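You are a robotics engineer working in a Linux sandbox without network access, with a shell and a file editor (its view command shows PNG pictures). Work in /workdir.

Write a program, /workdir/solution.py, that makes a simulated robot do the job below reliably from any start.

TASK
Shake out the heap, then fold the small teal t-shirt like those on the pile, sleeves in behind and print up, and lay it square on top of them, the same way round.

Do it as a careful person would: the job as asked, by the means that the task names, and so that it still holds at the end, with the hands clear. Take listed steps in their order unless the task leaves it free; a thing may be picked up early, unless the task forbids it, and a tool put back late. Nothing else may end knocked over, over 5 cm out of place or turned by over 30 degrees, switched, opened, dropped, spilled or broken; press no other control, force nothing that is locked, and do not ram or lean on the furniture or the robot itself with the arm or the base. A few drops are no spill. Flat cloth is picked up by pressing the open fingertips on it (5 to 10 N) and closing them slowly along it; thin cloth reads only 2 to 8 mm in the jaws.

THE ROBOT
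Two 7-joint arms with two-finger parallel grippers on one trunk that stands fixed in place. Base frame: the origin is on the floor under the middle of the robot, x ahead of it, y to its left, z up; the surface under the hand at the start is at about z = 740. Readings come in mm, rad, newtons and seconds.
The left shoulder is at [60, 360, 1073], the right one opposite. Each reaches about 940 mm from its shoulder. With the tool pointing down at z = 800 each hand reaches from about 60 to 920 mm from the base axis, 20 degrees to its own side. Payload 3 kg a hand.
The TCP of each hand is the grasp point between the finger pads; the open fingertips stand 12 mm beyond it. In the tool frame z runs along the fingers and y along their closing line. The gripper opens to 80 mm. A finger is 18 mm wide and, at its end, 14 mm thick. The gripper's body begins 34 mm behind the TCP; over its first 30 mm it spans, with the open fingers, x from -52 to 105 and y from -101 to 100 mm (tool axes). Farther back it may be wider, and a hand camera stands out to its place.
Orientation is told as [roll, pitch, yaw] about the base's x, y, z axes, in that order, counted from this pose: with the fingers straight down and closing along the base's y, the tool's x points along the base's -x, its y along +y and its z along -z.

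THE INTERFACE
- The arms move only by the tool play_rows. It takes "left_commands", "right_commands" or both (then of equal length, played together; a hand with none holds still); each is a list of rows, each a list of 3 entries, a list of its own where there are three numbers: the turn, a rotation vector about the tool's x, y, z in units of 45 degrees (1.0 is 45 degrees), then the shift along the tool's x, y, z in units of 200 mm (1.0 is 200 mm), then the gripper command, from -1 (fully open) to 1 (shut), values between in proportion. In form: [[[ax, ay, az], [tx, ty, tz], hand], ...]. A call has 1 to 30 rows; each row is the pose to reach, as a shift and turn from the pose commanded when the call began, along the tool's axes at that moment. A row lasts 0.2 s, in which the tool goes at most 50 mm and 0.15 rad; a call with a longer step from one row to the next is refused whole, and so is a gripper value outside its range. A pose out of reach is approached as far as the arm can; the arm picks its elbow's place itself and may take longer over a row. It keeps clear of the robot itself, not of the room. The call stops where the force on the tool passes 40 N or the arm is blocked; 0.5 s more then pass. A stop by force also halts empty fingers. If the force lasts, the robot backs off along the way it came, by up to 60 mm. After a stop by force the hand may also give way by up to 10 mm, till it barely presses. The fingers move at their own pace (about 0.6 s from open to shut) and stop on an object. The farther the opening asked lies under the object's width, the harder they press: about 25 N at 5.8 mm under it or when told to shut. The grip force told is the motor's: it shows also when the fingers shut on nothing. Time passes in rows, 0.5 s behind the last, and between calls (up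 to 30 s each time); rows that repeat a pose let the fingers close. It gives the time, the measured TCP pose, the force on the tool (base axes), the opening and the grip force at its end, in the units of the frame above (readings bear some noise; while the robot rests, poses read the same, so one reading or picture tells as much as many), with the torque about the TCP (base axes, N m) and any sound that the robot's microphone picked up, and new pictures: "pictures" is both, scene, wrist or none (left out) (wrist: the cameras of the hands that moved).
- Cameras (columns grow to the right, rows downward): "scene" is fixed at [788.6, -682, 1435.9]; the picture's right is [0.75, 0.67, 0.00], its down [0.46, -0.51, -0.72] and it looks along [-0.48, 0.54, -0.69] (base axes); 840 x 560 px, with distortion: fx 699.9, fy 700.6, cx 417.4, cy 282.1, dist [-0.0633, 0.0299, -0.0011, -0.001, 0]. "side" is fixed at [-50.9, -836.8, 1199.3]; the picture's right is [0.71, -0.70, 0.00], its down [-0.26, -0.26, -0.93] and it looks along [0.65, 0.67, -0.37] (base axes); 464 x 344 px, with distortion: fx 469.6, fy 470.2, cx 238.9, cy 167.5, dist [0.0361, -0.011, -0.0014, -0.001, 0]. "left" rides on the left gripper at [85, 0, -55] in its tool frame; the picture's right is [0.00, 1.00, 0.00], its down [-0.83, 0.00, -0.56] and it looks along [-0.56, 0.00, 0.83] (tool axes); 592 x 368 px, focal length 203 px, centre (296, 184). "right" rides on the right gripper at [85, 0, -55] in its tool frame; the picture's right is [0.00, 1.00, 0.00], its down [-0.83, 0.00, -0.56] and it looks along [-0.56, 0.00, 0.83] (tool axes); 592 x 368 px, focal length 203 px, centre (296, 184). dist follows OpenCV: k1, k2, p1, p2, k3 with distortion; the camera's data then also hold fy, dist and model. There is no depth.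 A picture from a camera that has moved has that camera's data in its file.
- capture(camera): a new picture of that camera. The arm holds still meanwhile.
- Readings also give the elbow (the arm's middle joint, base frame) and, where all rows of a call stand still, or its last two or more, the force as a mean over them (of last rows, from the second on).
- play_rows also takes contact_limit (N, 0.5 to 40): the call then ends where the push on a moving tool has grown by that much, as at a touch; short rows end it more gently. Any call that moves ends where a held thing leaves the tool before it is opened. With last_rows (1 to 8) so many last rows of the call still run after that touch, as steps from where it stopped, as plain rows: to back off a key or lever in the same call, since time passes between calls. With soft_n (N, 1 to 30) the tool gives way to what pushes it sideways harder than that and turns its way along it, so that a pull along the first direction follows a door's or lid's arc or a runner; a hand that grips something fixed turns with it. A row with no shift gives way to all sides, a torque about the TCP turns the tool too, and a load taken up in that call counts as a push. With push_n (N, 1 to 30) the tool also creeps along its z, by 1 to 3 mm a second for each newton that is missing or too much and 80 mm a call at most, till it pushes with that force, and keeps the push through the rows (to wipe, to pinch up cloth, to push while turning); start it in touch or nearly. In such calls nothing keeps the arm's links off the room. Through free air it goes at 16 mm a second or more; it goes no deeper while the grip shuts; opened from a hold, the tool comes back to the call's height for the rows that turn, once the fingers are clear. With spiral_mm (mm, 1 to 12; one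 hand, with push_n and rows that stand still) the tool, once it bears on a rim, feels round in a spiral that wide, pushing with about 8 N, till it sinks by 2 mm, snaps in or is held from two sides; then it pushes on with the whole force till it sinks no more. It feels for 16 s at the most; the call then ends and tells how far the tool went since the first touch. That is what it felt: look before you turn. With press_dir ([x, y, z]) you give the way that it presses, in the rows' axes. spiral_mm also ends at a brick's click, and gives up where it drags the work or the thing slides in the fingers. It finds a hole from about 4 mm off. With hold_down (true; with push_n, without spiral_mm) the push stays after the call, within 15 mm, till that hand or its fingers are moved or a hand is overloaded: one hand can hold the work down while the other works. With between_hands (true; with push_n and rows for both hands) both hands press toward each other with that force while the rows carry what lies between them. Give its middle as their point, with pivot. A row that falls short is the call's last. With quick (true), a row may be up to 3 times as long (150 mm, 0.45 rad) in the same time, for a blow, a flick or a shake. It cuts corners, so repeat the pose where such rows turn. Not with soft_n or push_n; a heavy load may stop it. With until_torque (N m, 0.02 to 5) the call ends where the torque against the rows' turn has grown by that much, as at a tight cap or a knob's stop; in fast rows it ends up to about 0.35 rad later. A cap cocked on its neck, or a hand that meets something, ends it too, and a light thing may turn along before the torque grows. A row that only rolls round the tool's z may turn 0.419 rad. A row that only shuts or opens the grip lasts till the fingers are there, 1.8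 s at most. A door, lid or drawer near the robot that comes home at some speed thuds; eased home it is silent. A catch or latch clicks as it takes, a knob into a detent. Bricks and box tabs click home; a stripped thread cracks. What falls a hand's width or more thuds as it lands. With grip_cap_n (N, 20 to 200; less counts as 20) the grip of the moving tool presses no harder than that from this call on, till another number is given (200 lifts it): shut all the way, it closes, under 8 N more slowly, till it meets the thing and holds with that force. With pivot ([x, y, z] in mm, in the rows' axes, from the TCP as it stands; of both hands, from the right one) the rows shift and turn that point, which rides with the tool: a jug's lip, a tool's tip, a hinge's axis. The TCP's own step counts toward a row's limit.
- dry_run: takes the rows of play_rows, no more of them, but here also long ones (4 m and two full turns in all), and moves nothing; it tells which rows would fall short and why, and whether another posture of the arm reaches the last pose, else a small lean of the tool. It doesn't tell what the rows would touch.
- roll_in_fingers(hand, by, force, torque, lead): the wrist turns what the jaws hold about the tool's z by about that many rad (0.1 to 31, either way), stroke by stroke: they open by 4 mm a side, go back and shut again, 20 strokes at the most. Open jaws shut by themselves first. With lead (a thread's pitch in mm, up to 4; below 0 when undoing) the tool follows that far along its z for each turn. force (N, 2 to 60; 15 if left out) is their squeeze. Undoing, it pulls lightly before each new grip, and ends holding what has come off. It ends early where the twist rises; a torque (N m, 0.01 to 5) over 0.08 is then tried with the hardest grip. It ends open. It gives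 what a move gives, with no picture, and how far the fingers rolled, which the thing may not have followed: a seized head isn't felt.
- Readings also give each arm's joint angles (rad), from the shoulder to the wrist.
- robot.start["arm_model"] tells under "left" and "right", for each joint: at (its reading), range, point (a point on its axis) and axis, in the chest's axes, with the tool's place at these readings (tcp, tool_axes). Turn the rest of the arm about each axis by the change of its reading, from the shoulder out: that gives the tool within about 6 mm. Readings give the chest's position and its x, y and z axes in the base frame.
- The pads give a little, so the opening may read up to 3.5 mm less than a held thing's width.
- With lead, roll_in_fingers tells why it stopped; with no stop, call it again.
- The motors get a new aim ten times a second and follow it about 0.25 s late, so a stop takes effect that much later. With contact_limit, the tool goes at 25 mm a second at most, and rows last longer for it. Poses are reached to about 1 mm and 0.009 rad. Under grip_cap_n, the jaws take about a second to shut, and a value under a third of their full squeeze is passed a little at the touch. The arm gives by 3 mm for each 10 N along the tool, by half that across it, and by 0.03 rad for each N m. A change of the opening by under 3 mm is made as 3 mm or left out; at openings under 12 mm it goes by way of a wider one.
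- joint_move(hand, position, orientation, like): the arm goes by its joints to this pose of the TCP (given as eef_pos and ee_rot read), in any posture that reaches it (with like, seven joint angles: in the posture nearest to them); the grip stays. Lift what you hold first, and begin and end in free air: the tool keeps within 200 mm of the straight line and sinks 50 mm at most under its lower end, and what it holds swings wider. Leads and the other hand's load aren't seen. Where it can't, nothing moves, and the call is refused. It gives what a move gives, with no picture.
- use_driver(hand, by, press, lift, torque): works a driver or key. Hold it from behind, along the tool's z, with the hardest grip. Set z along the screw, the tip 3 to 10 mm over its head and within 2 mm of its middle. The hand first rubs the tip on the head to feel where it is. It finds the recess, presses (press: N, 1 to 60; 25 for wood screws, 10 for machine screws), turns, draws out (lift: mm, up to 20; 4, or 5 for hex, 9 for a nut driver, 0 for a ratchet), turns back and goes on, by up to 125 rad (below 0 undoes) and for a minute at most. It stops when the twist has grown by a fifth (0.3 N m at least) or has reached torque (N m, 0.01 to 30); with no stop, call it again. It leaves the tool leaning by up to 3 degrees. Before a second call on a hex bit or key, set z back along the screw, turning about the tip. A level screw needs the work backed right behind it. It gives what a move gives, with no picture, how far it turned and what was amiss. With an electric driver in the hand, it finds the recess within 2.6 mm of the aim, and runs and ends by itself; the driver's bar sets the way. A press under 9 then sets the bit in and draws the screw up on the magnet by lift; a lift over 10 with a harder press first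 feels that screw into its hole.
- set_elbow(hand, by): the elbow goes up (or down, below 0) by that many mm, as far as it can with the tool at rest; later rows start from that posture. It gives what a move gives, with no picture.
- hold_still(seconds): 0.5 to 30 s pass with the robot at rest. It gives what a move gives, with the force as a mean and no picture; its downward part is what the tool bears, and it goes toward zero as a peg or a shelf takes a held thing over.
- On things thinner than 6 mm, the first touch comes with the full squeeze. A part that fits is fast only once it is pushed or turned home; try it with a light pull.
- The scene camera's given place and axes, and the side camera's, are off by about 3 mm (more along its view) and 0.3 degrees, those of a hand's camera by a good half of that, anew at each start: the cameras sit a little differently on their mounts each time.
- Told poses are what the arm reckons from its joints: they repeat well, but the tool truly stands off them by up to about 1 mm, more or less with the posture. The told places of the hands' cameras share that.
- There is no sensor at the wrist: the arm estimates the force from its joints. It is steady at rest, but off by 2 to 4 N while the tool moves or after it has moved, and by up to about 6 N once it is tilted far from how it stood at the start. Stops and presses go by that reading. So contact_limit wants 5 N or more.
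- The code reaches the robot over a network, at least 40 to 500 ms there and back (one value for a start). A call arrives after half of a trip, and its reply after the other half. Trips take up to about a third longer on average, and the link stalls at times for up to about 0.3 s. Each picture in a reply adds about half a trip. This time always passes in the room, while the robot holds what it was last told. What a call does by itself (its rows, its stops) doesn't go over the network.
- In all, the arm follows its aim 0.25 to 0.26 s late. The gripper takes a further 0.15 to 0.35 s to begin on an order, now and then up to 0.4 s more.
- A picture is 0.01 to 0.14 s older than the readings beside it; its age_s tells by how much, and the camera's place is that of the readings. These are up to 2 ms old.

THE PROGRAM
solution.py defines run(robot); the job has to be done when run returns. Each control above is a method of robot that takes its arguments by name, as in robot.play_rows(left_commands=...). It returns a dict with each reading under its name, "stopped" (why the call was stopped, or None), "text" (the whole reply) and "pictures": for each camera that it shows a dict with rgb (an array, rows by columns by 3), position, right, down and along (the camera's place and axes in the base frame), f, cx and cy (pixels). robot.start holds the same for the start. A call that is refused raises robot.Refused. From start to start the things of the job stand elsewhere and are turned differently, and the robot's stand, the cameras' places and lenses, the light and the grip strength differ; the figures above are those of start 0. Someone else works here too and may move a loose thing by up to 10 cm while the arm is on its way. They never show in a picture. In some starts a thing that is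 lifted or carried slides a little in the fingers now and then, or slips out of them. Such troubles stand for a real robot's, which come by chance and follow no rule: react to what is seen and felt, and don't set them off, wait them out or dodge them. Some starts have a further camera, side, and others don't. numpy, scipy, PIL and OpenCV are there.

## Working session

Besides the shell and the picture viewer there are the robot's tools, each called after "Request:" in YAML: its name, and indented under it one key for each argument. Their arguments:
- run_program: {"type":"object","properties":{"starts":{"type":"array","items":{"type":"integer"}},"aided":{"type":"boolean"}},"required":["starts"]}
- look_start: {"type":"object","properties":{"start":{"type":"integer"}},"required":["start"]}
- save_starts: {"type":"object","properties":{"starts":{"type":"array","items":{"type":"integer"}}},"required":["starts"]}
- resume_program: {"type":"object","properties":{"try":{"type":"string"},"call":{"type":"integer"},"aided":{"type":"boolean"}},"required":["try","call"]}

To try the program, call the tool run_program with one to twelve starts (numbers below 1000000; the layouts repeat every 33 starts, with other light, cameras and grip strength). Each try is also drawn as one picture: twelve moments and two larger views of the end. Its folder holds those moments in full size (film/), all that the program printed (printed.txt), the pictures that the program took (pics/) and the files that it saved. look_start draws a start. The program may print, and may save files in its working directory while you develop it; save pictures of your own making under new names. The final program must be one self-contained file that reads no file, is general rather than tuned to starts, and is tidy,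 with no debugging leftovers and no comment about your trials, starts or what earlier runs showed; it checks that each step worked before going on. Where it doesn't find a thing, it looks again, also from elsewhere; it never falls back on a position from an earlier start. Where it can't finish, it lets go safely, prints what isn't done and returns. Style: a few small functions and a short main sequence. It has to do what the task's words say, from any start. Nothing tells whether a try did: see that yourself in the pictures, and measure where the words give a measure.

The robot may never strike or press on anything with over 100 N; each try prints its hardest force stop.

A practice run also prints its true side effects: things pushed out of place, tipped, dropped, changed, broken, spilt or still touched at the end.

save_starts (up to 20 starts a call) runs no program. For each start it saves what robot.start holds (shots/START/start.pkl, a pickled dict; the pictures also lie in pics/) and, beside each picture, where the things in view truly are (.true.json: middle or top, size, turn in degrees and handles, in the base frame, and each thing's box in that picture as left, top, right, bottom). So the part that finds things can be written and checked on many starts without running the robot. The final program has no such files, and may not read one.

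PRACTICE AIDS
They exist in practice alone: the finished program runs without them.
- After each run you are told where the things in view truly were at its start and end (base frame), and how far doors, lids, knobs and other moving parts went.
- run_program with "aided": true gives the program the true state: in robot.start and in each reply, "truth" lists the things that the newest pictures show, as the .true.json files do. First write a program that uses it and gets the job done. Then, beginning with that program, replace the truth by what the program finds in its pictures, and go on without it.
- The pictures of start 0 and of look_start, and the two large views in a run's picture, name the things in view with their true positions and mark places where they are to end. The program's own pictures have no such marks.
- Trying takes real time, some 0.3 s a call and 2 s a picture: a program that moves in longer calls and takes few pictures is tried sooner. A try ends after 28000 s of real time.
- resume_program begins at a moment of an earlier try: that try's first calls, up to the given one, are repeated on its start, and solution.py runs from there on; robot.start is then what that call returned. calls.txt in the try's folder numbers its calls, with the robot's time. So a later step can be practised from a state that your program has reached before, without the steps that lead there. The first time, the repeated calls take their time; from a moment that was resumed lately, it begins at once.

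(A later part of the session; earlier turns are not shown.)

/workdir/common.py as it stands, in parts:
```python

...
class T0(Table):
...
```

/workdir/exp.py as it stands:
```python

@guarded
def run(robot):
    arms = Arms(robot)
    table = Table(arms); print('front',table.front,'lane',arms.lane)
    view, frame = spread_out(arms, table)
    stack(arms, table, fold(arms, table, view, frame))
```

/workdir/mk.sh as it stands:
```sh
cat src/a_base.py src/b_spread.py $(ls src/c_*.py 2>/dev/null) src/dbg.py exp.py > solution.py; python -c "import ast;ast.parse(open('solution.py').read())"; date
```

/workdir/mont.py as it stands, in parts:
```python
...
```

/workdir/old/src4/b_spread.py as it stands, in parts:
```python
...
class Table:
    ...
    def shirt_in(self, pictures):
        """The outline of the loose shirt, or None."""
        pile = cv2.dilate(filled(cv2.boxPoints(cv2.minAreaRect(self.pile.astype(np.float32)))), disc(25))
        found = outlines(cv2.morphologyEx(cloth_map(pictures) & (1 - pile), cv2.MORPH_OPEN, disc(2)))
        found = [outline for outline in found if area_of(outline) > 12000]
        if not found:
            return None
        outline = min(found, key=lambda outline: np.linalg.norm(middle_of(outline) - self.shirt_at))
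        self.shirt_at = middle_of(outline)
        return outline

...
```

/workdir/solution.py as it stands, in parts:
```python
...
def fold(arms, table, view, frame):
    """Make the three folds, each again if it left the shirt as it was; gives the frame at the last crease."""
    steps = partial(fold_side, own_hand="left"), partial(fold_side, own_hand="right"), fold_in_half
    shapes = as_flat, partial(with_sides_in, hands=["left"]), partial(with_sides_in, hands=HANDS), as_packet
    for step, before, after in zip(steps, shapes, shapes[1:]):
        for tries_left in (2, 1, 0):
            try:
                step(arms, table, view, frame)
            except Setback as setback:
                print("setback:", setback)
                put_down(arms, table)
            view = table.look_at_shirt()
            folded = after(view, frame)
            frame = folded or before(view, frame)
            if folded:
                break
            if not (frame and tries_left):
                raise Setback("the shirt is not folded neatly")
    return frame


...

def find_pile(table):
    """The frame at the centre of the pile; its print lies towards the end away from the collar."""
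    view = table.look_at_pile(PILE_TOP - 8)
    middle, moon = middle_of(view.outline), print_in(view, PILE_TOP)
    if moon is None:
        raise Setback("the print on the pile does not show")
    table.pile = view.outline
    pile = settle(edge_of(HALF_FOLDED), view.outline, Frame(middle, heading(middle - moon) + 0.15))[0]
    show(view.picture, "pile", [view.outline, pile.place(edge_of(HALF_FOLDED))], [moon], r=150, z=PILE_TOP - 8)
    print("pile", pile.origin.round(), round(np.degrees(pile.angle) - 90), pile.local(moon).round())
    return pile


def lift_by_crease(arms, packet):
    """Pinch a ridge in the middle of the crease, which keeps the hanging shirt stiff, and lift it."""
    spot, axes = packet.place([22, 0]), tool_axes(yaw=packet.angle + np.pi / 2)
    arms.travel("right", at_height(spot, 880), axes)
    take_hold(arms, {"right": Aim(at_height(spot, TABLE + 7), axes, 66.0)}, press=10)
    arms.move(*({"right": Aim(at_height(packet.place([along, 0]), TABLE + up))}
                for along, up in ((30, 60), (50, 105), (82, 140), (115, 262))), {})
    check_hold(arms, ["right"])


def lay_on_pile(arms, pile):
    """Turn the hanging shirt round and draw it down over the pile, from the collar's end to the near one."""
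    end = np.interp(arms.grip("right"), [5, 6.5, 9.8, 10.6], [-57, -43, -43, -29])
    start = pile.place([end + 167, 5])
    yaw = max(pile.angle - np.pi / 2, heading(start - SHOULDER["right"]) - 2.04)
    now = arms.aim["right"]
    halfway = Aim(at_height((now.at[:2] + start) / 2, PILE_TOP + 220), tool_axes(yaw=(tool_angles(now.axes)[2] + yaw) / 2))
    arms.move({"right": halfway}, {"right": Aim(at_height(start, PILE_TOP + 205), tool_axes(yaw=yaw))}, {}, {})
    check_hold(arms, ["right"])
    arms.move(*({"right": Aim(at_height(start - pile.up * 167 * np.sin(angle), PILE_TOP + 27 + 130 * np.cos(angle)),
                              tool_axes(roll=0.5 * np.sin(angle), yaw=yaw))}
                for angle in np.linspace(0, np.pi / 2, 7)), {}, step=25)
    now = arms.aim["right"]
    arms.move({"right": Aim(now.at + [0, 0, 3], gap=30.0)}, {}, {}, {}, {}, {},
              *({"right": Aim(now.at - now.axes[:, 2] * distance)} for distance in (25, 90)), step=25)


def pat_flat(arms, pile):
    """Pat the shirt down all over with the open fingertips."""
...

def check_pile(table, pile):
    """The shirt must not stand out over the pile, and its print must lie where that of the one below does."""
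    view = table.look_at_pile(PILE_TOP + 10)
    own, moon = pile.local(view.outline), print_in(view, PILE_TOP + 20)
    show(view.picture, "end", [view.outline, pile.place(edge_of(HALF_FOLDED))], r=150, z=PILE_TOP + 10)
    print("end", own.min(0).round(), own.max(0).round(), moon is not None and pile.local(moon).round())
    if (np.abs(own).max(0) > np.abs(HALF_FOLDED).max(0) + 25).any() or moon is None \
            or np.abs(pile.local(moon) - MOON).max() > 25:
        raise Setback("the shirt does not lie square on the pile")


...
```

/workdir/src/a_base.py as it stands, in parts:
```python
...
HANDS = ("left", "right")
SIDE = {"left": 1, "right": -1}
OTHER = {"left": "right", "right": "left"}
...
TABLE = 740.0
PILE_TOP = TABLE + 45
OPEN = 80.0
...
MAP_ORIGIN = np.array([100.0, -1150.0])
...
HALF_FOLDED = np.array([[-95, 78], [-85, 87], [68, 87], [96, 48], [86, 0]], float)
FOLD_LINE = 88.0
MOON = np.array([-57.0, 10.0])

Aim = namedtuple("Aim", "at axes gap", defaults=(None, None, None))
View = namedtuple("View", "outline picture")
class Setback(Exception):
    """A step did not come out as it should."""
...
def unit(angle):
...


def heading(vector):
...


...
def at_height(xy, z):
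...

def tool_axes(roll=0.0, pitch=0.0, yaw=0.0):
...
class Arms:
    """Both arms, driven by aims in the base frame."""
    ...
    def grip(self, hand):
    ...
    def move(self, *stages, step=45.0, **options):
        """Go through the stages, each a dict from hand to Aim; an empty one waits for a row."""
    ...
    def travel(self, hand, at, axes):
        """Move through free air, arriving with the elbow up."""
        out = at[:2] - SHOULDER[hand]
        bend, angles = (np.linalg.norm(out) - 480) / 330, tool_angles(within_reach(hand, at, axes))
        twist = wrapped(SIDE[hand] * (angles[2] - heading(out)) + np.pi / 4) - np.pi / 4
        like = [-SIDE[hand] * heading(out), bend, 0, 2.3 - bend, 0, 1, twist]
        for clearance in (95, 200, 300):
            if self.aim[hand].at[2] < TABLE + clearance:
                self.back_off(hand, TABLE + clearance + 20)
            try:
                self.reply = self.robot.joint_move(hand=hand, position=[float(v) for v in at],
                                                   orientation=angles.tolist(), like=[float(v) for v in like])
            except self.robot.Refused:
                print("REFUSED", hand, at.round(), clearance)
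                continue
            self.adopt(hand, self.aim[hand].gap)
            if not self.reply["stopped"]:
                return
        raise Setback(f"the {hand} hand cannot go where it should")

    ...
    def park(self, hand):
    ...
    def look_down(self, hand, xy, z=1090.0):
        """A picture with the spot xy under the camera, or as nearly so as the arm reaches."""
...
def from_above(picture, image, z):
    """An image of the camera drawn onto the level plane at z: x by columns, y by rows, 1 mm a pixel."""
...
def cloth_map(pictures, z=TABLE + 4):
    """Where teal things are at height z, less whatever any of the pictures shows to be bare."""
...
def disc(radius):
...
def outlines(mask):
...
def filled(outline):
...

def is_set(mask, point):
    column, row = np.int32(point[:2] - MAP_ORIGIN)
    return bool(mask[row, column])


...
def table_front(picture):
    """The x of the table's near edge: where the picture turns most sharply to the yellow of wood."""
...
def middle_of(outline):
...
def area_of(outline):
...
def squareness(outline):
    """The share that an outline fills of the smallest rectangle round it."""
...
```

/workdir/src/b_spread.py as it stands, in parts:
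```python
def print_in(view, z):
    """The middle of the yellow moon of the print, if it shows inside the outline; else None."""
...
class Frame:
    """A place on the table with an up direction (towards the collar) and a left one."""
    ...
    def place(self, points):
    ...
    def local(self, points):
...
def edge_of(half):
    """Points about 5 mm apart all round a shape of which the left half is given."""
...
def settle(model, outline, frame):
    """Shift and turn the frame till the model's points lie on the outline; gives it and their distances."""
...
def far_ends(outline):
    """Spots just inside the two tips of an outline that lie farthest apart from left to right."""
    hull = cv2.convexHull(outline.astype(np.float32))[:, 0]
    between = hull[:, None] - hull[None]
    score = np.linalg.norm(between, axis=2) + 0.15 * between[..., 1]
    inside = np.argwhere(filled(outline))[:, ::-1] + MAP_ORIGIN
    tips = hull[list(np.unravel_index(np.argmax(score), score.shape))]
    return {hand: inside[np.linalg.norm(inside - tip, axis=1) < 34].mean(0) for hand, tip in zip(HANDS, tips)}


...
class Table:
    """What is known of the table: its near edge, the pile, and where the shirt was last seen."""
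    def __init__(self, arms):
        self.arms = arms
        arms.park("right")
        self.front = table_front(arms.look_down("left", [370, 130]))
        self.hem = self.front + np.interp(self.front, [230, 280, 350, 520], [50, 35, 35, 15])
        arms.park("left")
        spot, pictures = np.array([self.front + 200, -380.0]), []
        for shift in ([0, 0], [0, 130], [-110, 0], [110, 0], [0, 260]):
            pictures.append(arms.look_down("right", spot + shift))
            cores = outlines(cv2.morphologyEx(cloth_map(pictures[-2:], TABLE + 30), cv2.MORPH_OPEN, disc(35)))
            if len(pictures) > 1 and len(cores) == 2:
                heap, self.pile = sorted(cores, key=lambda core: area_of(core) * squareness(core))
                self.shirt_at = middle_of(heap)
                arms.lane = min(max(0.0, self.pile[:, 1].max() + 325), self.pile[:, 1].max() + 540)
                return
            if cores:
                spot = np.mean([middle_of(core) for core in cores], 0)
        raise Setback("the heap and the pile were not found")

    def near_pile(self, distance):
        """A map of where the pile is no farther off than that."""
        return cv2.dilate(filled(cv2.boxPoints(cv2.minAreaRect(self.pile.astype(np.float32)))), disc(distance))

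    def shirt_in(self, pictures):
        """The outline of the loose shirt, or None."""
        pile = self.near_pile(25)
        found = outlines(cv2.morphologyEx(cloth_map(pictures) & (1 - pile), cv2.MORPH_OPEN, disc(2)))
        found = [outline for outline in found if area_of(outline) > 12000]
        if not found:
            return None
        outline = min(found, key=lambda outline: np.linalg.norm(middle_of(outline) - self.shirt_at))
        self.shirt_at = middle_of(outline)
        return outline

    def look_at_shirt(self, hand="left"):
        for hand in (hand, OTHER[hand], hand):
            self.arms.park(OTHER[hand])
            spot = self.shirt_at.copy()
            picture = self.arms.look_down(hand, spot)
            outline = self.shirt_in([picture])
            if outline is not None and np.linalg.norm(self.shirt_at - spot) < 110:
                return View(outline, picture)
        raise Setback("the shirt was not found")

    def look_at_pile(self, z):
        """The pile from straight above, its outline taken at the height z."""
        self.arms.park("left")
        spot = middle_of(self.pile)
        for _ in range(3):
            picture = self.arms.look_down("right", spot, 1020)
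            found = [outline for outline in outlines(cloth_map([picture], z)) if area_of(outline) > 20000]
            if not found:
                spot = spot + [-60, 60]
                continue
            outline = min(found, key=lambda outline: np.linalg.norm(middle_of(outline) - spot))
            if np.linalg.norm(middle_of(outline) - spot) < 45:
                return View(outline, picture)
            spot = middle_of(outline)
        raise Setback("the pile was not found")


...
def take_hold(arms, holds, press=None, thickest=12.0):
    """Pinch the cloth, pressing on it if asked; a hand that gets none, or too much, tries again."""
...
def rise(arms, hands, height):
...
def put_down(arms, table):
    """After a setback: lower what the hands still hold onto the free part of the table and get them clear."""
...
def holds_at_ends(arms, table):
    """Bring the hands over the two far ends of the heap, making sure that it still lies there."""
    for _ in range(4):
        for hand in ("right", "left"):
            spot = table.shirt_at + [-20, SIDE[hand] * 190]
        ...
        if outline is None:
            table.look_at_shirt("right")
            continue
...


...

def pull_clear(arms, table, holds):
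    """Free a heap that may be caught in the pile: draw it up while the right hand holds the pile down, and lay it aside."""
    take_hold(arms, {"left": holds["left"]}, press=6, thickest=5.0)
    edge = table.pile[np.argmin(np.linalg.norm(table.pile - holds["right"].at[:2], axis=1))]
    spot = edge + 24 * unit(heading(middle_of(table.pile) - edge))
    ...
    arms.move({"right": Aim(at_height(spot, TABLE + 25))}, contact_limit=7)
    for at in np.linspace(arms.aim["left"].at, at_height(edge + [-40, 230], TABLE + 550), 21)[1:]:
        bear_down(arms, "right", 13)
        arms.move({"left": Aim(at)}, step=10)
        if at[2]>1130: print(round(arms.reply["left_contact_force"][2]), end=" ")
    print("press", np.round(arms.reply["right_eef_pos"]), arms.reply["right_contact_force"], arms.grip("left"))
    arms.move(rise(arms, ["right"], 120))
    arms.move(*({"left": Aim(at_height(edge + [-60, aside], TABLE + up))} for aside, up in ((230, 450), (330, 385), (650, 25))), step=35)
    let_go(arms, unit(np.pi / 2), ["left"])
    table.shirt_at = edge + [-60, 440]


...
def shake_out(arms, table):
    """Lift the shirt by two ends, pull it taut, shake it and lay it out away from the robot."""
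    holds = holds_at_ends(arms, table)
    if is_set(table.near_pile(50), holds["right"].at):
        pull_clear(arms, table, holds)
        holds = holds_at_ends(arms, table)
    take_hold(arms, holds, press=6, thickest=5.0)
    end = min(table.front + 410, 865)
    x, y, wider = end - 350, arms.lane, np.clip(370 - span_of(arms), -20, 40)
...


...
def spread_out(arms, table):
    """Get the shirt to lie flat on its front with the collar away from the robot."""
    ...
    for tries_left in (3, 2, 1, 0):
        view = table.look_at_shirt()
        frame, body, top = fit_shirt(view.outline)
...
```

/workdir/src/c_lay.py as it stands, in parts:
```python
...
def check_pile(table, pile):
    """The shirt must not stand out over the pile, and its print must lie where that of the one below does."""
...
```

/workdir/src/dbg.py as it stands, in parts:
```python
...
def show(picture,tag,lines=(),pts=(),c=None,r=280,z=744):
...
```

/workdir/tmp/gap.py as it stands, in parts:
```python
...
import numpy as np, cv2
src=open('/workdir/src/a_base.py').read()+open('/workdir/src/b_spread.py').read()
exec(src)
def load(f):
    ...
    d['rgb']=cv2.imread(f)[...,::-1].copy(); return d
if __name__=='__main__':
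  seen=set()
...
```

```bash
cd /workdir && python - <<'EOF'
p='src/b_spread.py'; s=open(p).read()
s=s.replace('''            cores = outlines(cv2.morphologyEx(cloth_map(pictures[-2:], TABLE + 30), cv2.MORPH_OPEN, disc(35)))
''','''            cloth = cloth_map(pictures[-2:], TABLE + 30)
            cores = outlines(cv2.morphologyEx(cloth, cv2.MORPH_OPEN, disc(35)))
''')
s=s.replace('''                self.shirt_at = middle_of(heap)
''','''                self.shirt_at = middle_of(heap)
                patches = cv2.connectedComponents(cv2.dilate(cloth, disc(6)))[1]
                self.heap_touches_pile = value_at(patches, self.shirt_at) == value_at(patches, middle_of(self.pile))
''')
s=s.replace('''    def near_pile(self, distance):
        """A map of where the pile is no farther off than that."""
        return cv2.dilate(filled(cv2.boxPoints(cv2.minAreaRect(self.pile.astype(np.float32)))), disc(distance))

''','')
s=s.replace("pile = self.near_pile(25)","pile = cv2.dilate(filled(cv2.boxPoints(cv2.minAreaRect(self.pile.astype(np.float32)))), disc(25))")
s=s.replace('''    holds = holds_at_ends(arms, table)
    if is_set(table.near_pile(50), holds["right"].at):
        pull_clear(arms, table, holds)
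        holds = holds_at_ends(arms, table)
    take_hold(arms, holds, press=6, thickest=5.0)
''','''    if table.heap_touches_pile:
        pull_clear(arms, table)
    take_hold(arms, holds_at_ends(arms, table), press=6, thickest=5.0)
''')
s=s.replace("is_set(","value_at(")
s=s.replace('''def pull_clear(arms, table, holds):''','''def pull_clear(arms, table):''')
s=s.replace('''    take_hold(arms, {"left": holds["left"]}, press=6, thickest=5.0)
''','''    holds = holds_at_ends(arms, table)
    take_hold(arms, {"left": holds["left"]}, press=6, thickest=5.0)
''')
s=s.replace('''at_height(edge + [-40, 230], TABLE + 550), 21)[1:]:''','''at_height(edge + [-60, 270], TABLE + 590), 24)[1:]:''')
s=s.replace('''        if at[2]>1130: print(round(arms.reply["left_contact_force"][2]), end=" ")
''','''        if at[2]>1130: print(round(arms.reply["left_contact_force"][2]), end=" ")
        if at[2] > TABLE + 500 and arms.reply["left_contact_force"][2] > -5:
            break
''')
s=s.replace("    table.shirt_at = edge + [-60, 440]\n","    table.shirt_at, table.heap_touches_pile = edge + [-60, 440], False\n")
open(p,'w').write(s)
p='src/a_base.py'; s=open(p).read()
s=s.replace('''def is_set(mask, point):
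    column, row = np.int32(point[:2] - MAP_ORIGIN)
    return bool(mask[row, column])''','''def value_at(image, point):
    column, row = np.int32(point - MAP_ORIGIN)
    return image[row, column]''')
open(p,'w').write(s)
EOF
tail -5 runs/088_start146/calls.txt | tr '\n' ';'; rm -f /tmp/variant
(cat common.py; cat <<'EOF'

@guarded
def run(robot):
    arms = Arms(robot)
    table = T0(arms,279,30,(543,-389,-85),(566,-187)); pile=Frame([543,-389],np.radians(5))
    def look():
        try: check_pile(table,pile)
        except Setback as e: print(e)
    look()
    axes = tool_axes(yaw=pile.angle)
    for spot,shift in (([0,0],[-15,-8]),([0,0],[-15,0]),([0,0],[15,8])):
        spot=pile.place(spot)
        arms.travel("right", at_height(spot, PILE_TOP + 110), axes)
        arms.move({"right": Aim(at_height(spot, PILE_TOP + 50), gap=OPEN)})
        arms.move({"right": Aim(at_height(spot, PILE_TOP + 5))}, contact_limit=6)
        arms.move({"right":Aim()},{}); print(arms.reply["right_eef_pos"],arms.reply["right_contact_force"])
        arms.move({"right":Aim(arms.aim["right"].at+at_height(pile.place(shift)-pile.origin,0))},{},step=5); print(arms.reply["right_contact_force"])
        arms.move(rise(arms,["right"],50))
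        look()
EOF
) > exp.py; sh mk.sh
```

```text
157 309.5 s play_rows;158 310.6 s play_rows;159 312.6 s joint_move;160 313.8 s play_rows;161 314.0 s capture;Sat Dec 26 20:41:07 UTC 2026
```

Request:
resume_program:
  try: "088_start146"
  call: 159

```text
start 146: the program ran to its end; ended at 349 s after 27 calls; force stops 1, the hardest at 40 N; side effects: none; picture: runs/089_start146/film.png
truly, at the start (base frame, mm): small teal t-shirt middle [566.0, -187.0, 774.0], its own corners (two of the hem, then the upper outer ends) [[664.0, -159.0, 743.0], [572.0, -152.0, 741.0], [500.0, -112.0, 744.0], [598.0, -283.0, 746.0]], the middle of its top edge [470.0, -224.0, 751.0], 23% lying open; folded teal t-shirt middle [543.0, -388.0, 775.0], turned -86.0 degrees; folded teal t-shirt middle [548.0, -381.0, 754.0], turned -88.0 degrees; shirt board middle [548.0, -384.0, 742.0], turned -87.0 degrees
truly, at the end (base frame, mm): small teal t-shirt middle [542.0, -384.0, 796.0], its own corners (two of the hem, then the upper outer ends) [[635.0, -335.0, 790.0], [641.0, -431.0, 790.0], [553.0, -353.0, 802.0], [560.0, -425.0, 796.0]], the middle of its top edge [638.0, -371.0, 788.0], 28% lying open; folded teal t-shirt middle [544.0, -389.0, 774.0], turned -84.0 degrees; folded teal t-shirt middle [550.0, -378.0, 754.0], turned -87.0 degrees; shirt board middle [549.0, -382.0, 742.0], turned -87.0 degrees; flowered tea towel middle [854.0, -541.0, 760.0], its own corners [[974.0, -544.0, 741.0], [892.0, -488.0, 741.0], [738.0, -588.0, 741.0], [823.0, -487.0, 769.0]], 17% lying open
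end [-91. -83.] [115. 100.] [-37.  23.]
[543.5, -389.2, 808.5] [0.7, -0.9, 2.9]
[2.8, 0.4, 2.0]
end [-93. -87.] [108.  98.] [-47.  19.]
[544.0, -389.0, 807.8] [-0.7, -1.1, 3.1]
[2.6, -1.3, 1.7]
end [-94. -86.] [103.  97.] [-52.  20.]
[543.2, -388.9, 807.8] [0.9, -1.2, 2.5]
[-2.5, -1.5, 2.3]
end [-94. -84.] [107.  99.] [-46.  23.]
```

```bash
cd /workdir && python mont.py tmp/a.png 4 330 runs/089_start146/d0*_end.jpg runs/088_start{212,179,172}/d*_end.jpg runs/088_start146/d*_packet.jpg
```

```text
(no output)
```

View /workdir/tmp/a.png

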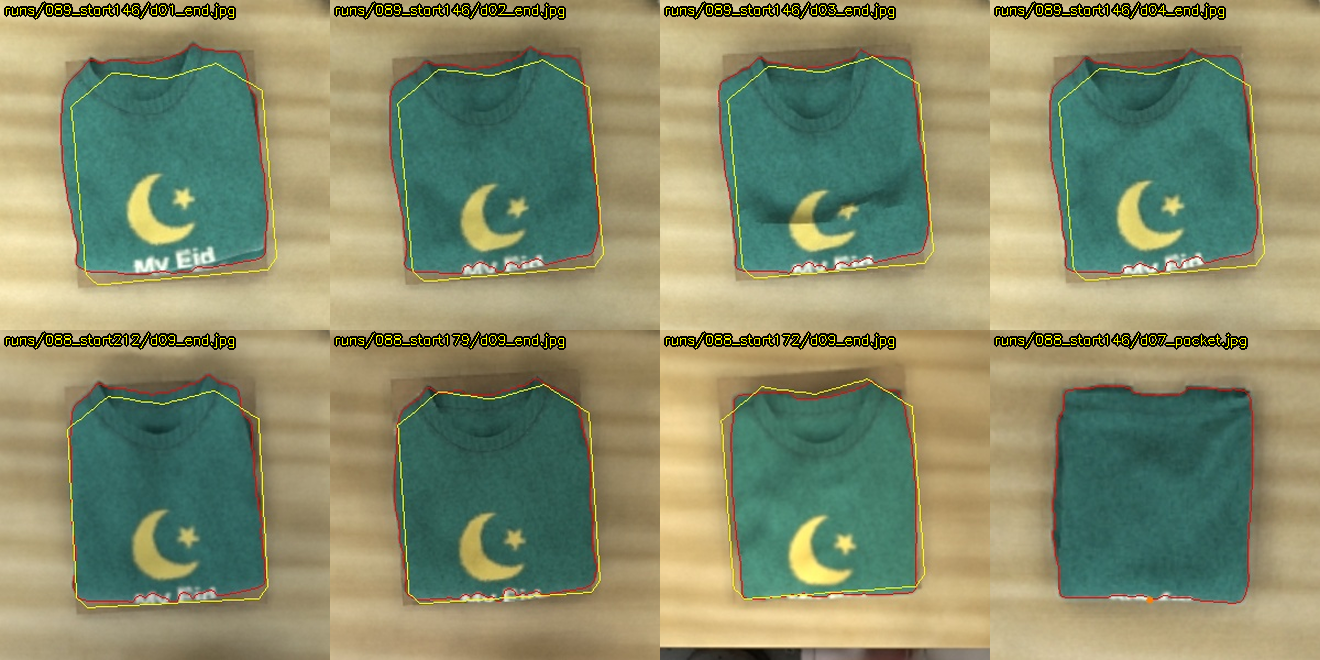

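```bash
cd /workdir && mkdir -p old/src5 && cp src/*.py old/src5/ && python - <<'EOF'
import re
def clean(s):
    out=[]
    for l in s.split('\n'):
        t=l.strip()
        if t.startswith('show(') or t.startswith('print(') or re.match(r'if at\[2\]>1130: print',t): continue
        out.append(l)
    return '\n'.join(out)
for f in ('a_base','b_spread','c_fold','c_lay'):
    p=f'src/{f}.py'; s=clean(open(p).read())
    if f=='a_base':
        s=s.replace("MOON = np.array([-57.0, 10.0])\n","")
    if f=='b_spread':
        a=s.index('    def look_at_shirt'); b=s.index('    def look_at_pile')
        s=s[:a]+'''    def look_at_shirt(self):
        """The shirt from straight above; where it does not show, the other hand looks for it to the side."""
        spot = self.shirt_at
        for hand in HANDS * 2:
            self.arms.park(OTHER[hand])
            picture = self.arms.look_down(hand, spot)
            outline = self.shirt_in([picture])
            if outline is not None and np.linalg.norm(self.shirt_at - spot) < 110:
                return View(outline, picture)
            spot = self.shirt_at - [0, SIDE[hand] * 200 * (outline is None)]
        raise Setback("the shirt was not found")

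'''+s[b:]
        s=s.replace('table.look_at_shirt("right")','table.look_at_shirt()')
        s=s.replace("+ 0.15 * between[..., 1]","+ np.interp(area_of(outline), [50000, 80000], [0.15, 0.5]) * between[..., 1]")
    if f=='c_fold':
        s=s.replace('''            except Setback as setback:
''','''            except Setback:
''')
    if f=='c_lay':
        a=s.index('def find_pile'); b=s.index('def lift_by_crease')
        s=s[:a]+'''def find_pile(table):
    """The frame at the centre of the pile, and the place of its print in it, which is away from the collar."""
    view = table.look_at_pile(PILE_TOP - 8)
    middle, moon = middle_of(view.outline), print_in(view, PILE_TOP)
    if moon is None:
        raise Setback("the print on the pile does not show")
    table.pile = view.outline
    pile = settle(edge_of(HALF_FOLDED), view.outline, Frame(middle, heading(middle - moon) + 0.15))[0]
    return pile, pile.local(moon)


'''+s[b:]
        s=s.replace('''    end = np.interp(arms.grip("right"), [5, 6.5, 9.8, 10.6], [-57, -43, -43, -29])
    start = pile.place([end + 167, 5])''','''    # The thicker the ridge in the fingers, the more of the shirt unrolls beyond them when they open.
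    end = np.interp(arms.grip("right"), [5, 6.7, 7.6, 9.8, 10.6], [-62, -57, -47, -47, -34])
    start = pile.place([end + 167, 3])''')
        a=s.index('def check_pile')
        s=s[:a]+'''def slide_on_pile(arms, pile, shift):
    """Draw the shirt along by its leading edge with a light press of the fingertips."""
    spot = 50 * unit(heading(shift))
    arms.travel("right", at_height(pile.place(spot), PILE_TOP + 110), tool_axes(yaw=pile.angle))
    arms.move({"right": Aim(at_height(pile.place(spot), PILE_TOP + 50), gap=50.0)})
    arms.move({"right": Aim(at_height(pile.place(spot), PILE_TOP + 5))}, contact_limit=6)
    arms.move({"right": Aim(at_height(pile.place(spot + shift), arms.aim["right"].at[2]))}, {}, step=5)


def square_up(arms, table, pile, moon_below):
    """See that the shirt's edges and print lie over those of the pile, and slide it there if they do not."""
    for tries_left in (2, 1, 0):
        view = table.look_at_pile(PILE_TOP + 10)
        moon = print_in(view, PILE_TOP + 20)
        if moon is None:
            break
        miss = pile.local(moon) - moon_below - 3
        overhang = np.abs(pile.local(view.outline)).max(0) - np.abs(HALF_FOLDED).max(0)
        if np.abs(miss).max() > 15 and tries_left:
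            slide_on_pile(arms, pile, np.clip(-miss, -25, 25))
        elif max(*np.abs(miss), *overhang) < 25:
            return
        else:
            break
    raise Setback("the shirt does not lie square on the pile")


# ---------------------------------------------------------------- the job

def fold_onto_pile(arms, table):
    """Shake out, fold and lay down, from the beginning again after a setback; gives what find_pile gave."""
    for tries_left in (2, 1, 0):
        try:
            packet = fold(arms, table, *spread_out(arms, table))
            pile, moon = find_pile(table)
            lift_by_crease(arms, packet)
            lay_on_pile(arms, pile)
            return pile, moon
        except Setback:
            put_down(arms, table)
            if not tries_left:
                raise


def withdraw(arms):
    for hand in HANDS:
        try:
            arms.move({hand: Aim(gap=max(arms.aim[hand].gap, 24.0))}, {}, {})
            arms.park(hand)
        except (Setback, arms.robot.Refused) as trouble:
            print(f"The {hand} hand is not parked: {trouble}.")


def run(robot):
    arms = Arms(robot)
    try:
        table = Table(arms)
        pile, moon = fold_onto_pile(arms, table)
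        pat_flat(arms, pile)
        square_up(arms, table, pile, moon)
    except (Setback, robot.Refused) as trouble:
        print(f"Not done: the shirt is not neatly folded on the pile, as {trouble}.")
    withdraw(arms)
'''
    open(p,'w').write(s)
EOF
cat > mk.sh <<'EOF'
if [ "$1" = final ]; then cat src/a_base.py src/b_spread.py src/c_*.py > solution.py
else cat src/a_base.py src/b_spread.py src/c_*.py src/dbg.py exp.py > solution.py; fi
python -c "import ast;ast.parse(open('solution.py').read())"; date
EOF
sh mk.sh final; grep -n "print(\|show(" solution.py; python -m pyflakes solution.py 2>&1 | head; python - <<'EOF'
import sys; sys.path.insert(0,'/workdir/tmp')
from gap import *
A=[]
for r in sorted(glob.glob('/workdir/runs/07[56]_start*')):
    fs=[f for f in sorted(glob.glob(r+'/pics/*.png')) if not os.path.basename(f).startswith('000')]
    rs=[f for f in fs if 'right' in f]; ls=[f for f in fs if 'left' in f]
    pics=[load(f) for f in rs if f<ls[1]]
    cores = outlines(cv2.morphologyEx(cloth_map(pics[-2:], TABLE + 30), cv2.MORPH_OPEN, disc(35)))
    heap,pile=sorted(cores,key=lambda c: area_of(c)*squareness(c))
    t=Table.__new__(Table); t.pile=pile; t.shirt_at=middle_of(heap)
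    two=[load(ls[1]),load([f for f in rs if f>ls[1]][0])]
    four=two+[load(ls[2]),load([f for f in rs if f>ls[2]][0])]
    o=t.shirt_in(two); o2=t.shirt_in(four); e=far_ends(o)
    A.append((round(area_of(o)/1000),round(min(cv2.pointPolygonTest(o2.astype(np.float32),tuple(q),True) for q in e.values())),int(table_front(load(ls[0])))))
print(A)
EOF
```

```text
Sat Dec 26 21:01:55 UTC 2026
911:            print(f"The {hand} hand is not parked: {trouble}.")
922:        print(f"Not done: the shirt is not neatly folded on the pile, as {trouble}.")
python3.13: No module named pyflakes
[(25, 14, 523), (25, 14, 232), (24, 14, 334), (25, 15, 230), (24, 13, 478), (23, 14, 229), (23, 14, 430), (25, 15, 232), (23, 14, 281), (24, 14, 279), (24, 14, 327), (25, 14, 332), (23, 14, 333), (24, 15, 279), (25, 14, 230), (24, 15, 476), (23, 14, 233), (25, 14, 526), (23, 15, 383), (24, 14, 383), (23, 14, 330), (24, 14, 231)]
```

```bash
cd /workdir && cat > ends.py <<'EOF'
import sys,glob,json,os
exec(open('/workdir/src/a_base.py').read()+open('/workdir/src/b_spread.py').read()+open('/workdir/src/c_fold.py').read())
def load(f):
    j=json.load(open(f[:-4]+'.json'))
    d={k:np.array(j[k]) if isinstance(j[k],list) else j[k] for k in ('position','right','down','along','f','cx','cy')}
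    d['rgb']=cv2.imread(f)[...,::-1].copy(); return d
def top(p,lines,c,r,z,text):
    im=from_above(p,np.clip(p['rgb'][...,::-1]*1.25,0,255).astype(np.uint8),z)
    cols=[(0,255,255),(0,0,255),(255,0,255)]
    for i,l in enumerate(lines): cv2.polylines(im,[np.int32(np.round(l-MAP_ORIGIN))],True,cols[i%3],1)
    x,y=(np.array(c)-MAP_ORIGIN).astype(int)
    im=cv2.copyMakeBorder(im,r,r,r,r,0)[y:y+2*r,x:x+2*r]
    im=np.ascontiguousarray(im.transpose(1,0,2)[::-1,::-1]); cv2.putText(im,text,(3,14),0,0.5,(0,0,0),3); cv2.putText(im,text,(3,14),0,0.5,(255,255,255),1); return im
def grid(ims,cols):
    ims=ims+[np.zeros_like(ims[0])]*(-len(ims)%cols)
    return np.vstack([np.hstack(ims[i:i+cols]) for i in range(0,len(ims),cols)])
def pics(r,cam): return [f for f in sorted(glob.glob(r+'/pics/*_'+cam+'.png')) if not os.path.basename(f).startswith('000')]
def nearest(p,z):
    c=p['position'][:2]
    o=[x for x in outlines(cloth_map([p],z)) if area_of(x)>15000]
    return min(o,key=lambda x:np.linalg.norm(middle_of(x)-c)) if o else None
if __name__=='__main__':
  if sys.argv[1]=='steps':
    ims=[]
    for r in sys.argv[2:]:
        for f in pics('runs/'+r,'left')[1:]:
            p=load(f)
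            if p['position'][2]<1080: continue
            o=nearest(p,744)
            if o is not None: ims.append(cv2.resize(top(p,[],middle_of(o),270,744,r[-4:]+' '+os.path.basename(f)[:3]),(250,250),interpolation=cv2.INTER_AREA))
    cv2.imwrite('tmp/a.png',grid(ims,5)); sys.exit()
  ims=[]
  for r in sorted(glob.glob('runs/'+sys.argv[1]+'_start*')):
    s=r.split('start')[-1]
    ps=[p for p in map(load,pics(r,'right')) if 1040<p['position'][2]<1125]
    ps=[p for p in ps if abs(p['position'][2]-1043)<1e9]
    ps=[p for p in ps if p['position'][2]<1085]
    if len(ps)<2: print(s,'no end'); continue
    o=nearest(ps[0],PILE_TOP-8); m=print_in(View(o,ps[0]),PILE_TOP); mid=middle_of(o)
    pile=settle(edge_of(HALF_FOLDED),o,Frame(mid,heading(mid-m)+0.15))[0]
    e=nearest(ps[-1],PILE_TOP+10); me=print_in(View(e,ps[-1]),PILE_TOP+20); own=pile.local(e)
    L=sum(load(f)['position'][2]>1080 for f in pics(r,'left')[1:])
    print(s,int(s)%33,'looks',L,len(ps),'ext',own.min(0).round(),own.max(0).round(),'moon',me is not None and (pile.local(me)-pile.local(m)).round())
    ims.append(top(ps[-1],[pile.place(edge_of(HALF_FOLDED))],pile.origin,135,PILE_TOP+10,s))
  cv2.imwrite('tmp/a.png',grid(ims,4))
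EOF
python ends.py 088; python - <<'EOF'
import json,glob
print([ (f[-13:-5],json.load(open(f))['position'][2]) for f in sorted(glob.glob('/workdir/runs/088_start172/pics/*_[lr]*.json'))])
EOF
```

```text
146 no end
161 no end
172 no end
178 no end
179 no end
212 no end
[('000_left', 1150.8), ('00_right', 1127.4), ('003_left', 1170.4), ('07_right', 1172.2), ('10_right', 1167.4), ('014_left', 971.6), ('15_right', 972.5), ('017_left', 879.6), ('18_right', 912.1), ('066_left', 971.1), ('68_right', 972.8), ('070_left', 879.2), ('71_right', 912.3), ('089_left', 1157.8), ('108_left', 1167.0), ('125_left', 1167.3), ('140_left', 1167.0), ('158_left', 1164.6), ('63_right', 1101.5), ('95_right', 1101.6)]Traceback (most recent call last):
  File "/workdir/ends.py", line 45, in <module>
    cv2.imwrite('tmp/a.png',grid(ims,4))
                            ~~~~^^^^^^^
  File "/workdir/ends.py", line 15, in grid
    ims=ims+[np.zeros_like(ims[0])]*(-len(ims)%cols)
                           ~~~^^^
IndexError: list index out of range
```

Request:
run_program:
  starts: [300,301,302,303,304,305,306,307,308,309,310,311]

```text
start 300: the program ran to its end; ended at 267 s after 130 calls; force stops 0; side effects: none; picture: runs/090_start300/film.png
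truly, at the start (base frame, mm): small teal t-shirt middle [492.0, -82.0, 774.0], its own corners (two of the hem, then the upper outer ends) [[594.0, -73.0, 743.0], [504.0, -49.0, 741.0], [441.0, 4.0, 744.0], [503.0, -183.0, 741.0]], the middle of its top edge [391.0, -100.0, 751.0], 23% lying open; folded teal t-shirt middle [557.0, -368.0, 774.0], turned -72.0 degrees; folded teal t-shirt middle [560.0, -358.0, 754.0], turned -75.0 degrees; shirt board middle [560.0, -363.0, 742.0], turned -73.0 degrees; gift tray middle [872.0, 215.0, 755.0], turned -90.0 degrees; flowered tea towel middle [804.0, -441.0, 761.0], its own corners [[924.0, -444.0, 741.0], [842.0, -389.0, 741.0], [688.0, -489.0, 741.0], [772.0, -387.0, 768.0]], 17% lying open; wooden greeting tag middle [774.0, 465.0, 769.0], turned -90.0 degrees; cream basket middle [882.0, -95.0, 785.0], turned -90.0 degrees
truly, at the end (base frame, mm): small teal t-shirt middle [548.0, -369.0, 795.0], its own corners (two of the hem, then the upper outer ends) [[617.0, -298.0, 791.0], [658.0, -389.0, 790.0], [554.0, -335.0, 796.0], [570.0, -396.0, 791.0]], the middle of its top edge [636.0, -326.0, 789.0], 28% lying open; folded teal t-shirt middle [557.0, -368.0, 774.0], turned -72.0 degrees; folded teal t-shirt middle [560.0, -358.0, 754.0], turned -75.0 degrees; shirt board middle [560.0, -363.0, 742.0], turned -73.0 degrees

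start 301: the program ran to its end; ended at 287 s after 123 calls; force stops 0; side effects: none; picture: runs/090_start301/film.png
truly, at the start (base frame, mm): small teal t-shirt middle [726.0, -239.0, 774.0], its own corners (two of the hem, then the upper outer ends) [[824.0, -214.0, 743.0], [732.0, -204.0, 741.0], [661.0, -163.0, 744.0], [753.0, -337.0, 741.0]], the middle of its top edge [628.0, -273.0, 751.0], 23% lying open; folded teal t-shirt middle [632.0, -471.0, 774.0], turned -98.0 degrees; folded teal t-shirt middle [637.0, -467.0, 754.0], turned -101.0 degrees; shirt board middle [638.0, -469.0, 742.0], turned -100.0 degrees
truly, at the end (base frame, mm): small teal t-shirt middle [616.0, -472.0, 795.0], its own corners (two of the hem, then the upper outer ends) [[722.0, -454.0, 791.0], [696.0, -537.0, 793.0], [633.0, -465.0, 802.0], [618.0, -501.0, 790.0]], the middle of its top edge [715.0, -488.0, 786.0], 29% lying open; folded teal t-shirt middle [633.0, -472.0, 774.0], turned -98.0 degrees; folded teal t-shirt middle [637.0, -467.0, 754.0], turned -101.0 degrees; shirt board middle [638.0, -469.0, 742.0], turned -100.0 degrees

start 302: the program ran to its end; ended at 291 s after 119 calls; force stops 0; side effects: none; picture: runs/090_start302/film.png
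truly, at the start (base frame, mm): small teal t-shirt middle [572.0, -291.0, 774.0], its own corners (two of the hem, then the upper outer ends) [[672.0, -272.0, 743.0], [581.0, -257.0, 741.0], [513.0, -211.0, 744.0], [593.0, -391.0, 741.0]], the middle of its top edge [473.0, -320.0, 751.0], 23% lying open; folded teal t-shirt middle [626.0, -581.0, 774.0], turned -99.0 degrees; folded teal t-shirt middle [631.0, -577.0, 754.0], turned -102.0 degrees; shirt board middle [631.0, -579.0, 742.0], turned -100.0 degrees
truly, at the end (base frame, mm): small teal t-shirt middle [618.0, -589.0, 796.0], its own corners (two of the hem, then the upper outer ends) [[727.0, -562.0, 790.0], [712.0, -671.0, 782.0], [611.0, -558.0, 798.0], [611.0, -620.0, 790.0]], the middle of its top edge [719.0, -606.0, 788.0], 28% lying open; folded teal t-shirt middle [626.0, -582.0, 774.0], turned -99.0 degrees; folded teal t-shirt middle [631.0, -578.0, 754.0], turned -102.0 degrees; shirt board middle [632.0, -579.0, 742.0], turned -100.0 degrees

start 303: the program ran to its end; ended at 266 s after 127 calls; force stops 0; side effects: none; picture: runs/090_start303/film.png
truly, at the start (base frame, mm): small teal t-shirt middle [497.0, -69.0, 774.0], its own corners (two of the hem, then the upper outer ends) [[592.0, -32.0, 743.0], [500.0, -34.0, 741.0], [424.0, -1.0, 744.0], [536.0, -163.0, 741.0]], the middle of its top edge [405.0, -115.0, 751.0], 23% lying open; folded teal t-shirt middle [402.0, -331.0, 774.0], turned -76.0 degrees; folded teal t-shirt middle [406.0, -321.0, 754.0], turned -79.0 degrees; shirt board middle [406.0, -326.0, 742.0], turned -77.0 degrees
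truly, at the end (base frame, mm): small teal t-shirt middle [388.0, -330.0, 796.0], its own corners (two of the hem, then the upper outer ends) [[480.0, -283.0, 791.0], [486.0, -334.0, 793.0], [400.0, -280.0, 800.0], [403.0, -374.0, 793.0]], the middle of its top edge [484.0, -308.0, 795.0], 26% lying open; folded teal t-shirt middle [405.0, -330.0, 774.0], turned -76.0 degrees; folded teal t-shirt middle [408.0, -321.0, 754.0], turned -78.0 degrees; shirt board middle [408.0, -326.0, 742.0], turned -77.0 degrees

start 304: the program ran to its end; ended at 275 s after 120 calls; force stops 0; side effects: none; picture: runs/090_start304/film.png
truly, at the start (base frame, mm): small teal t-shirt middle [688.0, -91.0, 774.0], its own corners (two of the hem, then the upper outer ends) [[787.0, -66.0, 743.0], [695.0, -56.0, 741.0], [624.0, -15.0, 744.0], [716.0, -188.0, 745.0]], the middle of its top edge [591.0, -126.0, 751.0], 23% lying open; folded teal t-shirt middle [602.0, -294.0, 774.0], turned -84.0 degrees; folded teal t-shirt middle [608.0, -286.0, 754.0], turned -87.0 degrees; shirt board middle [607.0, -290.0, 742.0], turned -85.0 degrees
truly, at the end (base frame, mm): small teal t-shirt middle [600.0, -295.0, 796.0], its own corners (two of the hem, then the upper outer ends) [[699.0, -252.0, 788.0], [705.0, -320.0, 792.0], [602.0, -265.0, 798.0], [614.0, -332.0, 793.0]], the middle of its top edge [697.0, -285.0, 794.0], 27% lying open; folded teal t-shirt middle [603.0, -294.0, 774.0], turned -84.0 degrees; folded teal t-shirt middle [608.0, -286.0, 754.0], turned -87.0 degrees; shirt board middle [607.0, -290.0, 742.0], turned -85.0 degrees

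start 305: the program ran to its end; ended at 252 s after 119 calls; force stops 0; side effects: none; picture: runs/090_start305/film.png
truly, at the start (base frame, mm): small teal t-shirt middle [468.0, -481.0, 774.0], its own corners (two of the hem, then the upper outer ends) [[564.0, -445.0, 743.0], [471.0, -446.0, 741.0], [396.0, -412.0, 744.0], [506.0, -575.0, 741.0]], the middle of its top edge [376.0, -526.0, 751.0], 23% lying open; folded teal t-shirt middle [424.0, -776.0, 774.0], turned -122.0 degrees; folded teal t-shirt middle [426.0, -772.0, 754.0], turned -125.0 degrees; shirt board middle [431.0, -776.0, 742.0], turned -124.0 degrees; wooden greeting tag middle [774.0, 65.0, 769.0], turned -90.0 degrees
truly, at the end (base frame, mm): small teal t-shirt middle [410.0, -771.0, 796.0], its own corners (two of the hem, then the upper outer ends) [[520.0, -794.0, 796.0], [458.0, -859.0, 795.0], [433.0, -752.0, 800.0], [395.0, -786.0, 791.0]], the middle of its top edge [483.0, -832.0, 793.0], 28% lying open; folded teal t-shirt middle [425.0, -777.0, 774.0], turned -122.0 degrees; folded teal t-shirt middle [426.0, -772.0, 754.0], turned -125.0 degrees; shirt board middle [431.0, -776.0, 742.0], turned -124.0 degrees

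start 306: the program ran to its end; ended at 299 s after 119 calls; force stops 0; side effects: none; picture: runs/090_start306/film.png
truly, at the start (base frame, mm): small teal t-shirt middle [493.0, -446.0, 774.0], its own corners (two of the hem, then the upper outer ends) [[588.0, -407.0, 743.0], [495.0, -410.0, 741.0], [419.0, -379.0, 744.0], [534.0, -539.0, 741.0]], the middle of its top edge [402.0, -493.0, 751.0], 23% lying open
truly, at the end (base frame, mm): small teal t-shirt middle [592.0, -717.0, 795.0], its own corners (two of the hem, then the upper outer ends) [[686.0, -647.0, 790.0], [697.0, -734.0, 791.0], [588.0, -689.0, 794.0], [605.0, -758.0, 795.0]], the middle of its top edge [691.0, -706.0, 794.0], 28% lying open; folded teal t-shirt middle [607.0, -716.0, 774.0], turned -79.0 degrees; folded teal t-shirt middle [611.0, -706.0, 754.0], turned -82.0 degrees; shirt board middle [611.0, -711.0, 742.0], turned -80.0 degrees

start 307: the program ran to its end; ended at 386 s after 159 calls; force stops 0; side effects: none; picture: runs/090_start307/film.png
truly, at the start (base frame, mm): small teal t-shirt middle [446.0, -111.0, 774.0], its own corners (two of the hem, then the upper outer ends) [[546.0, -90.0, 743.0], [454.0, -77.0, 741.0], [385.0, -32.0, 744.0], [469.0, -210.0, 741.0]], the middle of its top edge [347.0, -142.0, 751.0], 23% lying open; folded teal t-shirt middle [517.0, -422.0, 774.0], turned -87.0 degrees; folded teal t-shirt middle [523.0, -417.0, 754.0], turned -90.0 degrees; shirt board middle [522.0, -418.0, 742.0], turned -89.0 degrees
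truly, at the end (base frame, mm): small teal t-shirt middle [612.0, -14.0, 747.0], its own corners (two of the hem, then the upper outer ends) [[575.0, -40.0, 749.0], [678.0, -225.0, 742.0], [433.0, -121.0, 743.0], [695.0, 198.0, 744.0]], the middle of its top edge [517.0, 93.0, 742.0], 67% lying open; folded teal t-shirt middle [517.0, -422.0, 774.0], turned -87.0 degrees; folded teal t-shirt middle [523.0, -417.0, 754.0], turned -90.0 degrees; shirt board middle [522.0, -418.0, 742.0], turned -89.0 degrees
Not done: the shirt is not neatly folded on the pile, as the shirt does not lie flat.

start 308: the program ran to its end; ended at 294 s after 138 calls; force stops 0; side effects: none; picture: runs/090_start308/film.png
truly, at the start (base frame, mm): small teal t-shirt middle [497.0, -75.0, 774.0], its own corners (two of the hem, then the upper outer ends) [[589.0, -32.0, 743.0], [497.0, -39.0, 741.0], [420.0, -11.0, 744.0], [541.0, -166.0, 741.0]], the middle of its top edge [407.0, -126.0, 751.0], 23% lying open; folded teal t-shirt middle [522.0, -322.0, 774.0], turned -111.0 degrees; folded teal t-shirt middle [526.0, -320.0, 754.0], turned -114.0 degrees; shirt board middle [529.0, -321.0, 742.0], turned -112.0 degrees; flowered tea towel middle [904.0, -441.0, 760.0], its own corners [[1024.0, -444.0, 741.0], [942.0, -388.0, 741.0], [788.0, -488.0, 741.0], [873.0, -387.0, 769.0]], 17% lying open
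truly, at the end (base frame, mm): small teal t-shirt middle [511.0, -324.0, 797.0], its own corners (two of the hem, then the upper outer ends) [[608.0, -348.0, 789.0], [573.0, -394.0, 796.0], [538.0, -310.0, 800.0], [506.0, -362.0, 794.0]], the middle of its top edge [593.0, -374.0, 788.0], 27% lying open; folded teal t-shirt middle [523.0, -322.0, 774.0], turned -111.0 degrees; folded teal t-shirt middle [526.0, -320.0, 754.0], turned -114.0 degrees; shirt board middle [529.0, -321.0, 742.0], turned -112.0 degrees

start 309: the program ran to its end; ended at 266 s after 119 calls; force stops 0; side effects: none; picture: runs/090_start309/film.png
truly, at the start (base frame, mm): small teal t-shirt middle [616.0, -64.0, 774.0], its own corners (two of the hem, then the upper outer ends) [[711.0, -26.0, 743.0], [618.0, -29.0, 741.0], [542.0, 3.0, 744.0], [656.0, -157.0, 741.0]], the middle of its top edge [524.0, -111.0, 751.0], 23% lying open; folded teal t-shirt middle [583.0, -328.0, 774.0], turned -110.0 degrees; folded teal t-shirt middle [586.0, -325.0, 754.0], turned -113.0 degrees; shirt board middle [589.0, -326.0, 742.0], turned -111.0 degrees; flowered tea towel middle [904.0, -441.0, 760.0], its own corners [[1024.0, -444.0, 741.0], [942.0, -389.0, 741.0], [787.0, -489.0, 741.0], [873.0, -388.0, 769.0]], 17% lying open
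truly, at the end (base frame, mm): small teal t-shirt middle [570.0, -318.0, 795.0], its own corners (two of the hem, then the upper outer ends) [[676.0, -323.0, 794.0], [645.0, -408.0, 790.0], [578.0, -293.0, 805.0], [562.0, -359.0, 792.0]], the middle of its top edge [662.0, -355.0, 792.0], 28% lying open; folded teal t-shirt middle [584.0, -328.0, 774.0], turned -110.0 degrees; folded teal t-shirt middle [587.0, -325.0, 754.0], turned -113.0 degrees; shirt board middle [589.0, -326.0, 742.0], turned -111.0 degrees

start 310: the program ran to its end; ended at 260 s after 119 calls; force stops 0; side effects: none; picture: runs/090_start310/film.png
truly, at the start (base frame, mm): small teal t-shirt middle [617.0, -76.0, 774.0], its own corners (two of the hem, then the upper outer ends) [[719.0, -72.0, 743.0], [630.0, -43.0, 741.0], [570.0, 12.0, 744.0], [623.0, -177.0, 741.0]], the middle of its top edge [514.0, -90.0, 751.0], 23% lying open; folded teal t-shirt middle [555.0, -304.0, 774.0], turned -89.0 degrees; folded teal t-shirt middle [561.0, -299.0, 754.0], turned -92.0 degrees; shirt board middle [560.0, -300.0, 742.0], turned -91.0 degrees
truly, at the end (base frame, mm): small teal t-shirt middle [540.0, -307.0, 796.0], its own corners (two of the hem, then the upper outer ends) [[638.0, -271.0, 792.0], [636.0, -341.0, 791.0], [552.0, -264.0, 805.0], [540.0, -346.0, 794.0]], the middle of its top edge [636.0, -308.0, 789.0], 27% lying open; folded teal t-shirt middle [556.0, -304.0, 774.0], turned -89.0 degrees; folded teal t-shirt middle [562.0, -299.0, 754.0], turned -92.0 degrees; shirt board middle [560.0, -300.0, 742.0], turned -91.0 degrees

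start 311: the program ran to its end; ended at 325 s after 163 calls; force stops 0; side effects: none; picture: runs/090_start311/film.png
truly, at the start (base frame, mm): small teal t-shirt middle [566.0, -187.0, 774.0], its own corners (two of the hem, then the upper outer ends) [[664.0, -159.0, 743.0], [572.0, -152.0, 741.0], [500.0, -113.0, 744.0], [597.0, -284.0, 746.0]], the middle of its top edge [470.0, -224.0, 751.0], 23% lying open; folded teal t-shirt middle [543.0, -388.0, 775.0], turned -86.0 degrees; folded teal t-shirt middle [548.0, -381.0, 754.0], turned -88.0 degrees; shirt board middle [547.0, -384.0, 742.0], turned -87.0 degrees
truly, at the end (base frame, mm): small teal t-shirt middle [525.0, -391.0, 796.0], its own corners (two of the hem, then the upper outer ends) [[622.0, -341.0, 794.0], [629.0, -418.0, 792.0], [523.0, -370.0, 795.0], [535.0, -430.0, 793.0]], the middle of its top edge [623.0, -376.0, 795.0], 27% lying open; folded teal t-shirt middle [543.0, -389.0, 774.0], turned -85.0 degrees; folded teal t-shirt middle [548.0, -380.0, 754.0], turned -87.0 degrees; shirt board middle [548.0, -383.0, 742.0], turned -87.0 degrees
```

```bash
cd /workdir && python - <<'EOF'
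s=open('ends.py').read()
a=s.index("    ps=[p for p in map(load"); b=s.index("    if len(ps)<2")
s=s[:a]+"    ps=[p for p in map(load,pics(r,'right')) if 1050<p['position'][2]<1125]\n"+s[b:]
s=s.replace("p['position'][2]<1080","p['position'][2]<1100").replace("['position'][2]>1080","['position'][2]>1100")
open('ends.py','w').write(s)
EOF
python ends.py 090; cp tmp/a.png tmp/b.png; python ends.py steps 090_start307 090_start308
```

```text
300 3 looks 6 2 ext [-98. -93.] [104.  95.] moon [10.  7.]
301 4 looks 5 2 ext [-102.  -93.] [97. 89.] moon [4. 7.]
302 5 looks 5 2 ext [ -92. -103.] [107.  81.] moon [11. -3.]
303 6 looks 5 3 ext [-101.  -82.] [92. 80.] moon [ 2. 14.]
304 7 looks 5 2 ext [-91. -88.] [109.  87.] moon [10.  3.]
305 8 looks 5 2 ext [-103.  -97.] [96. 91.] moon [3. 4.]
306 9 looks 5 2 ext [-100.  -89.] [94. 89.] moon [1. 1.]
307 no end
308 11 looks 6 3 ext [-104. -100.] [95. 86.] moon [10.  2.]
309 12 looks 5 2 ext [-103.  -86.] [96. 93.] moon [-1. 10.]
310 13 looks 5 2 ext [-103.  -94.] [93. 86.] moon [4. 3.]
311 14 looks 5 2 ext [-104.  -90.] [95. 85.] moon [-3.  4.]
```

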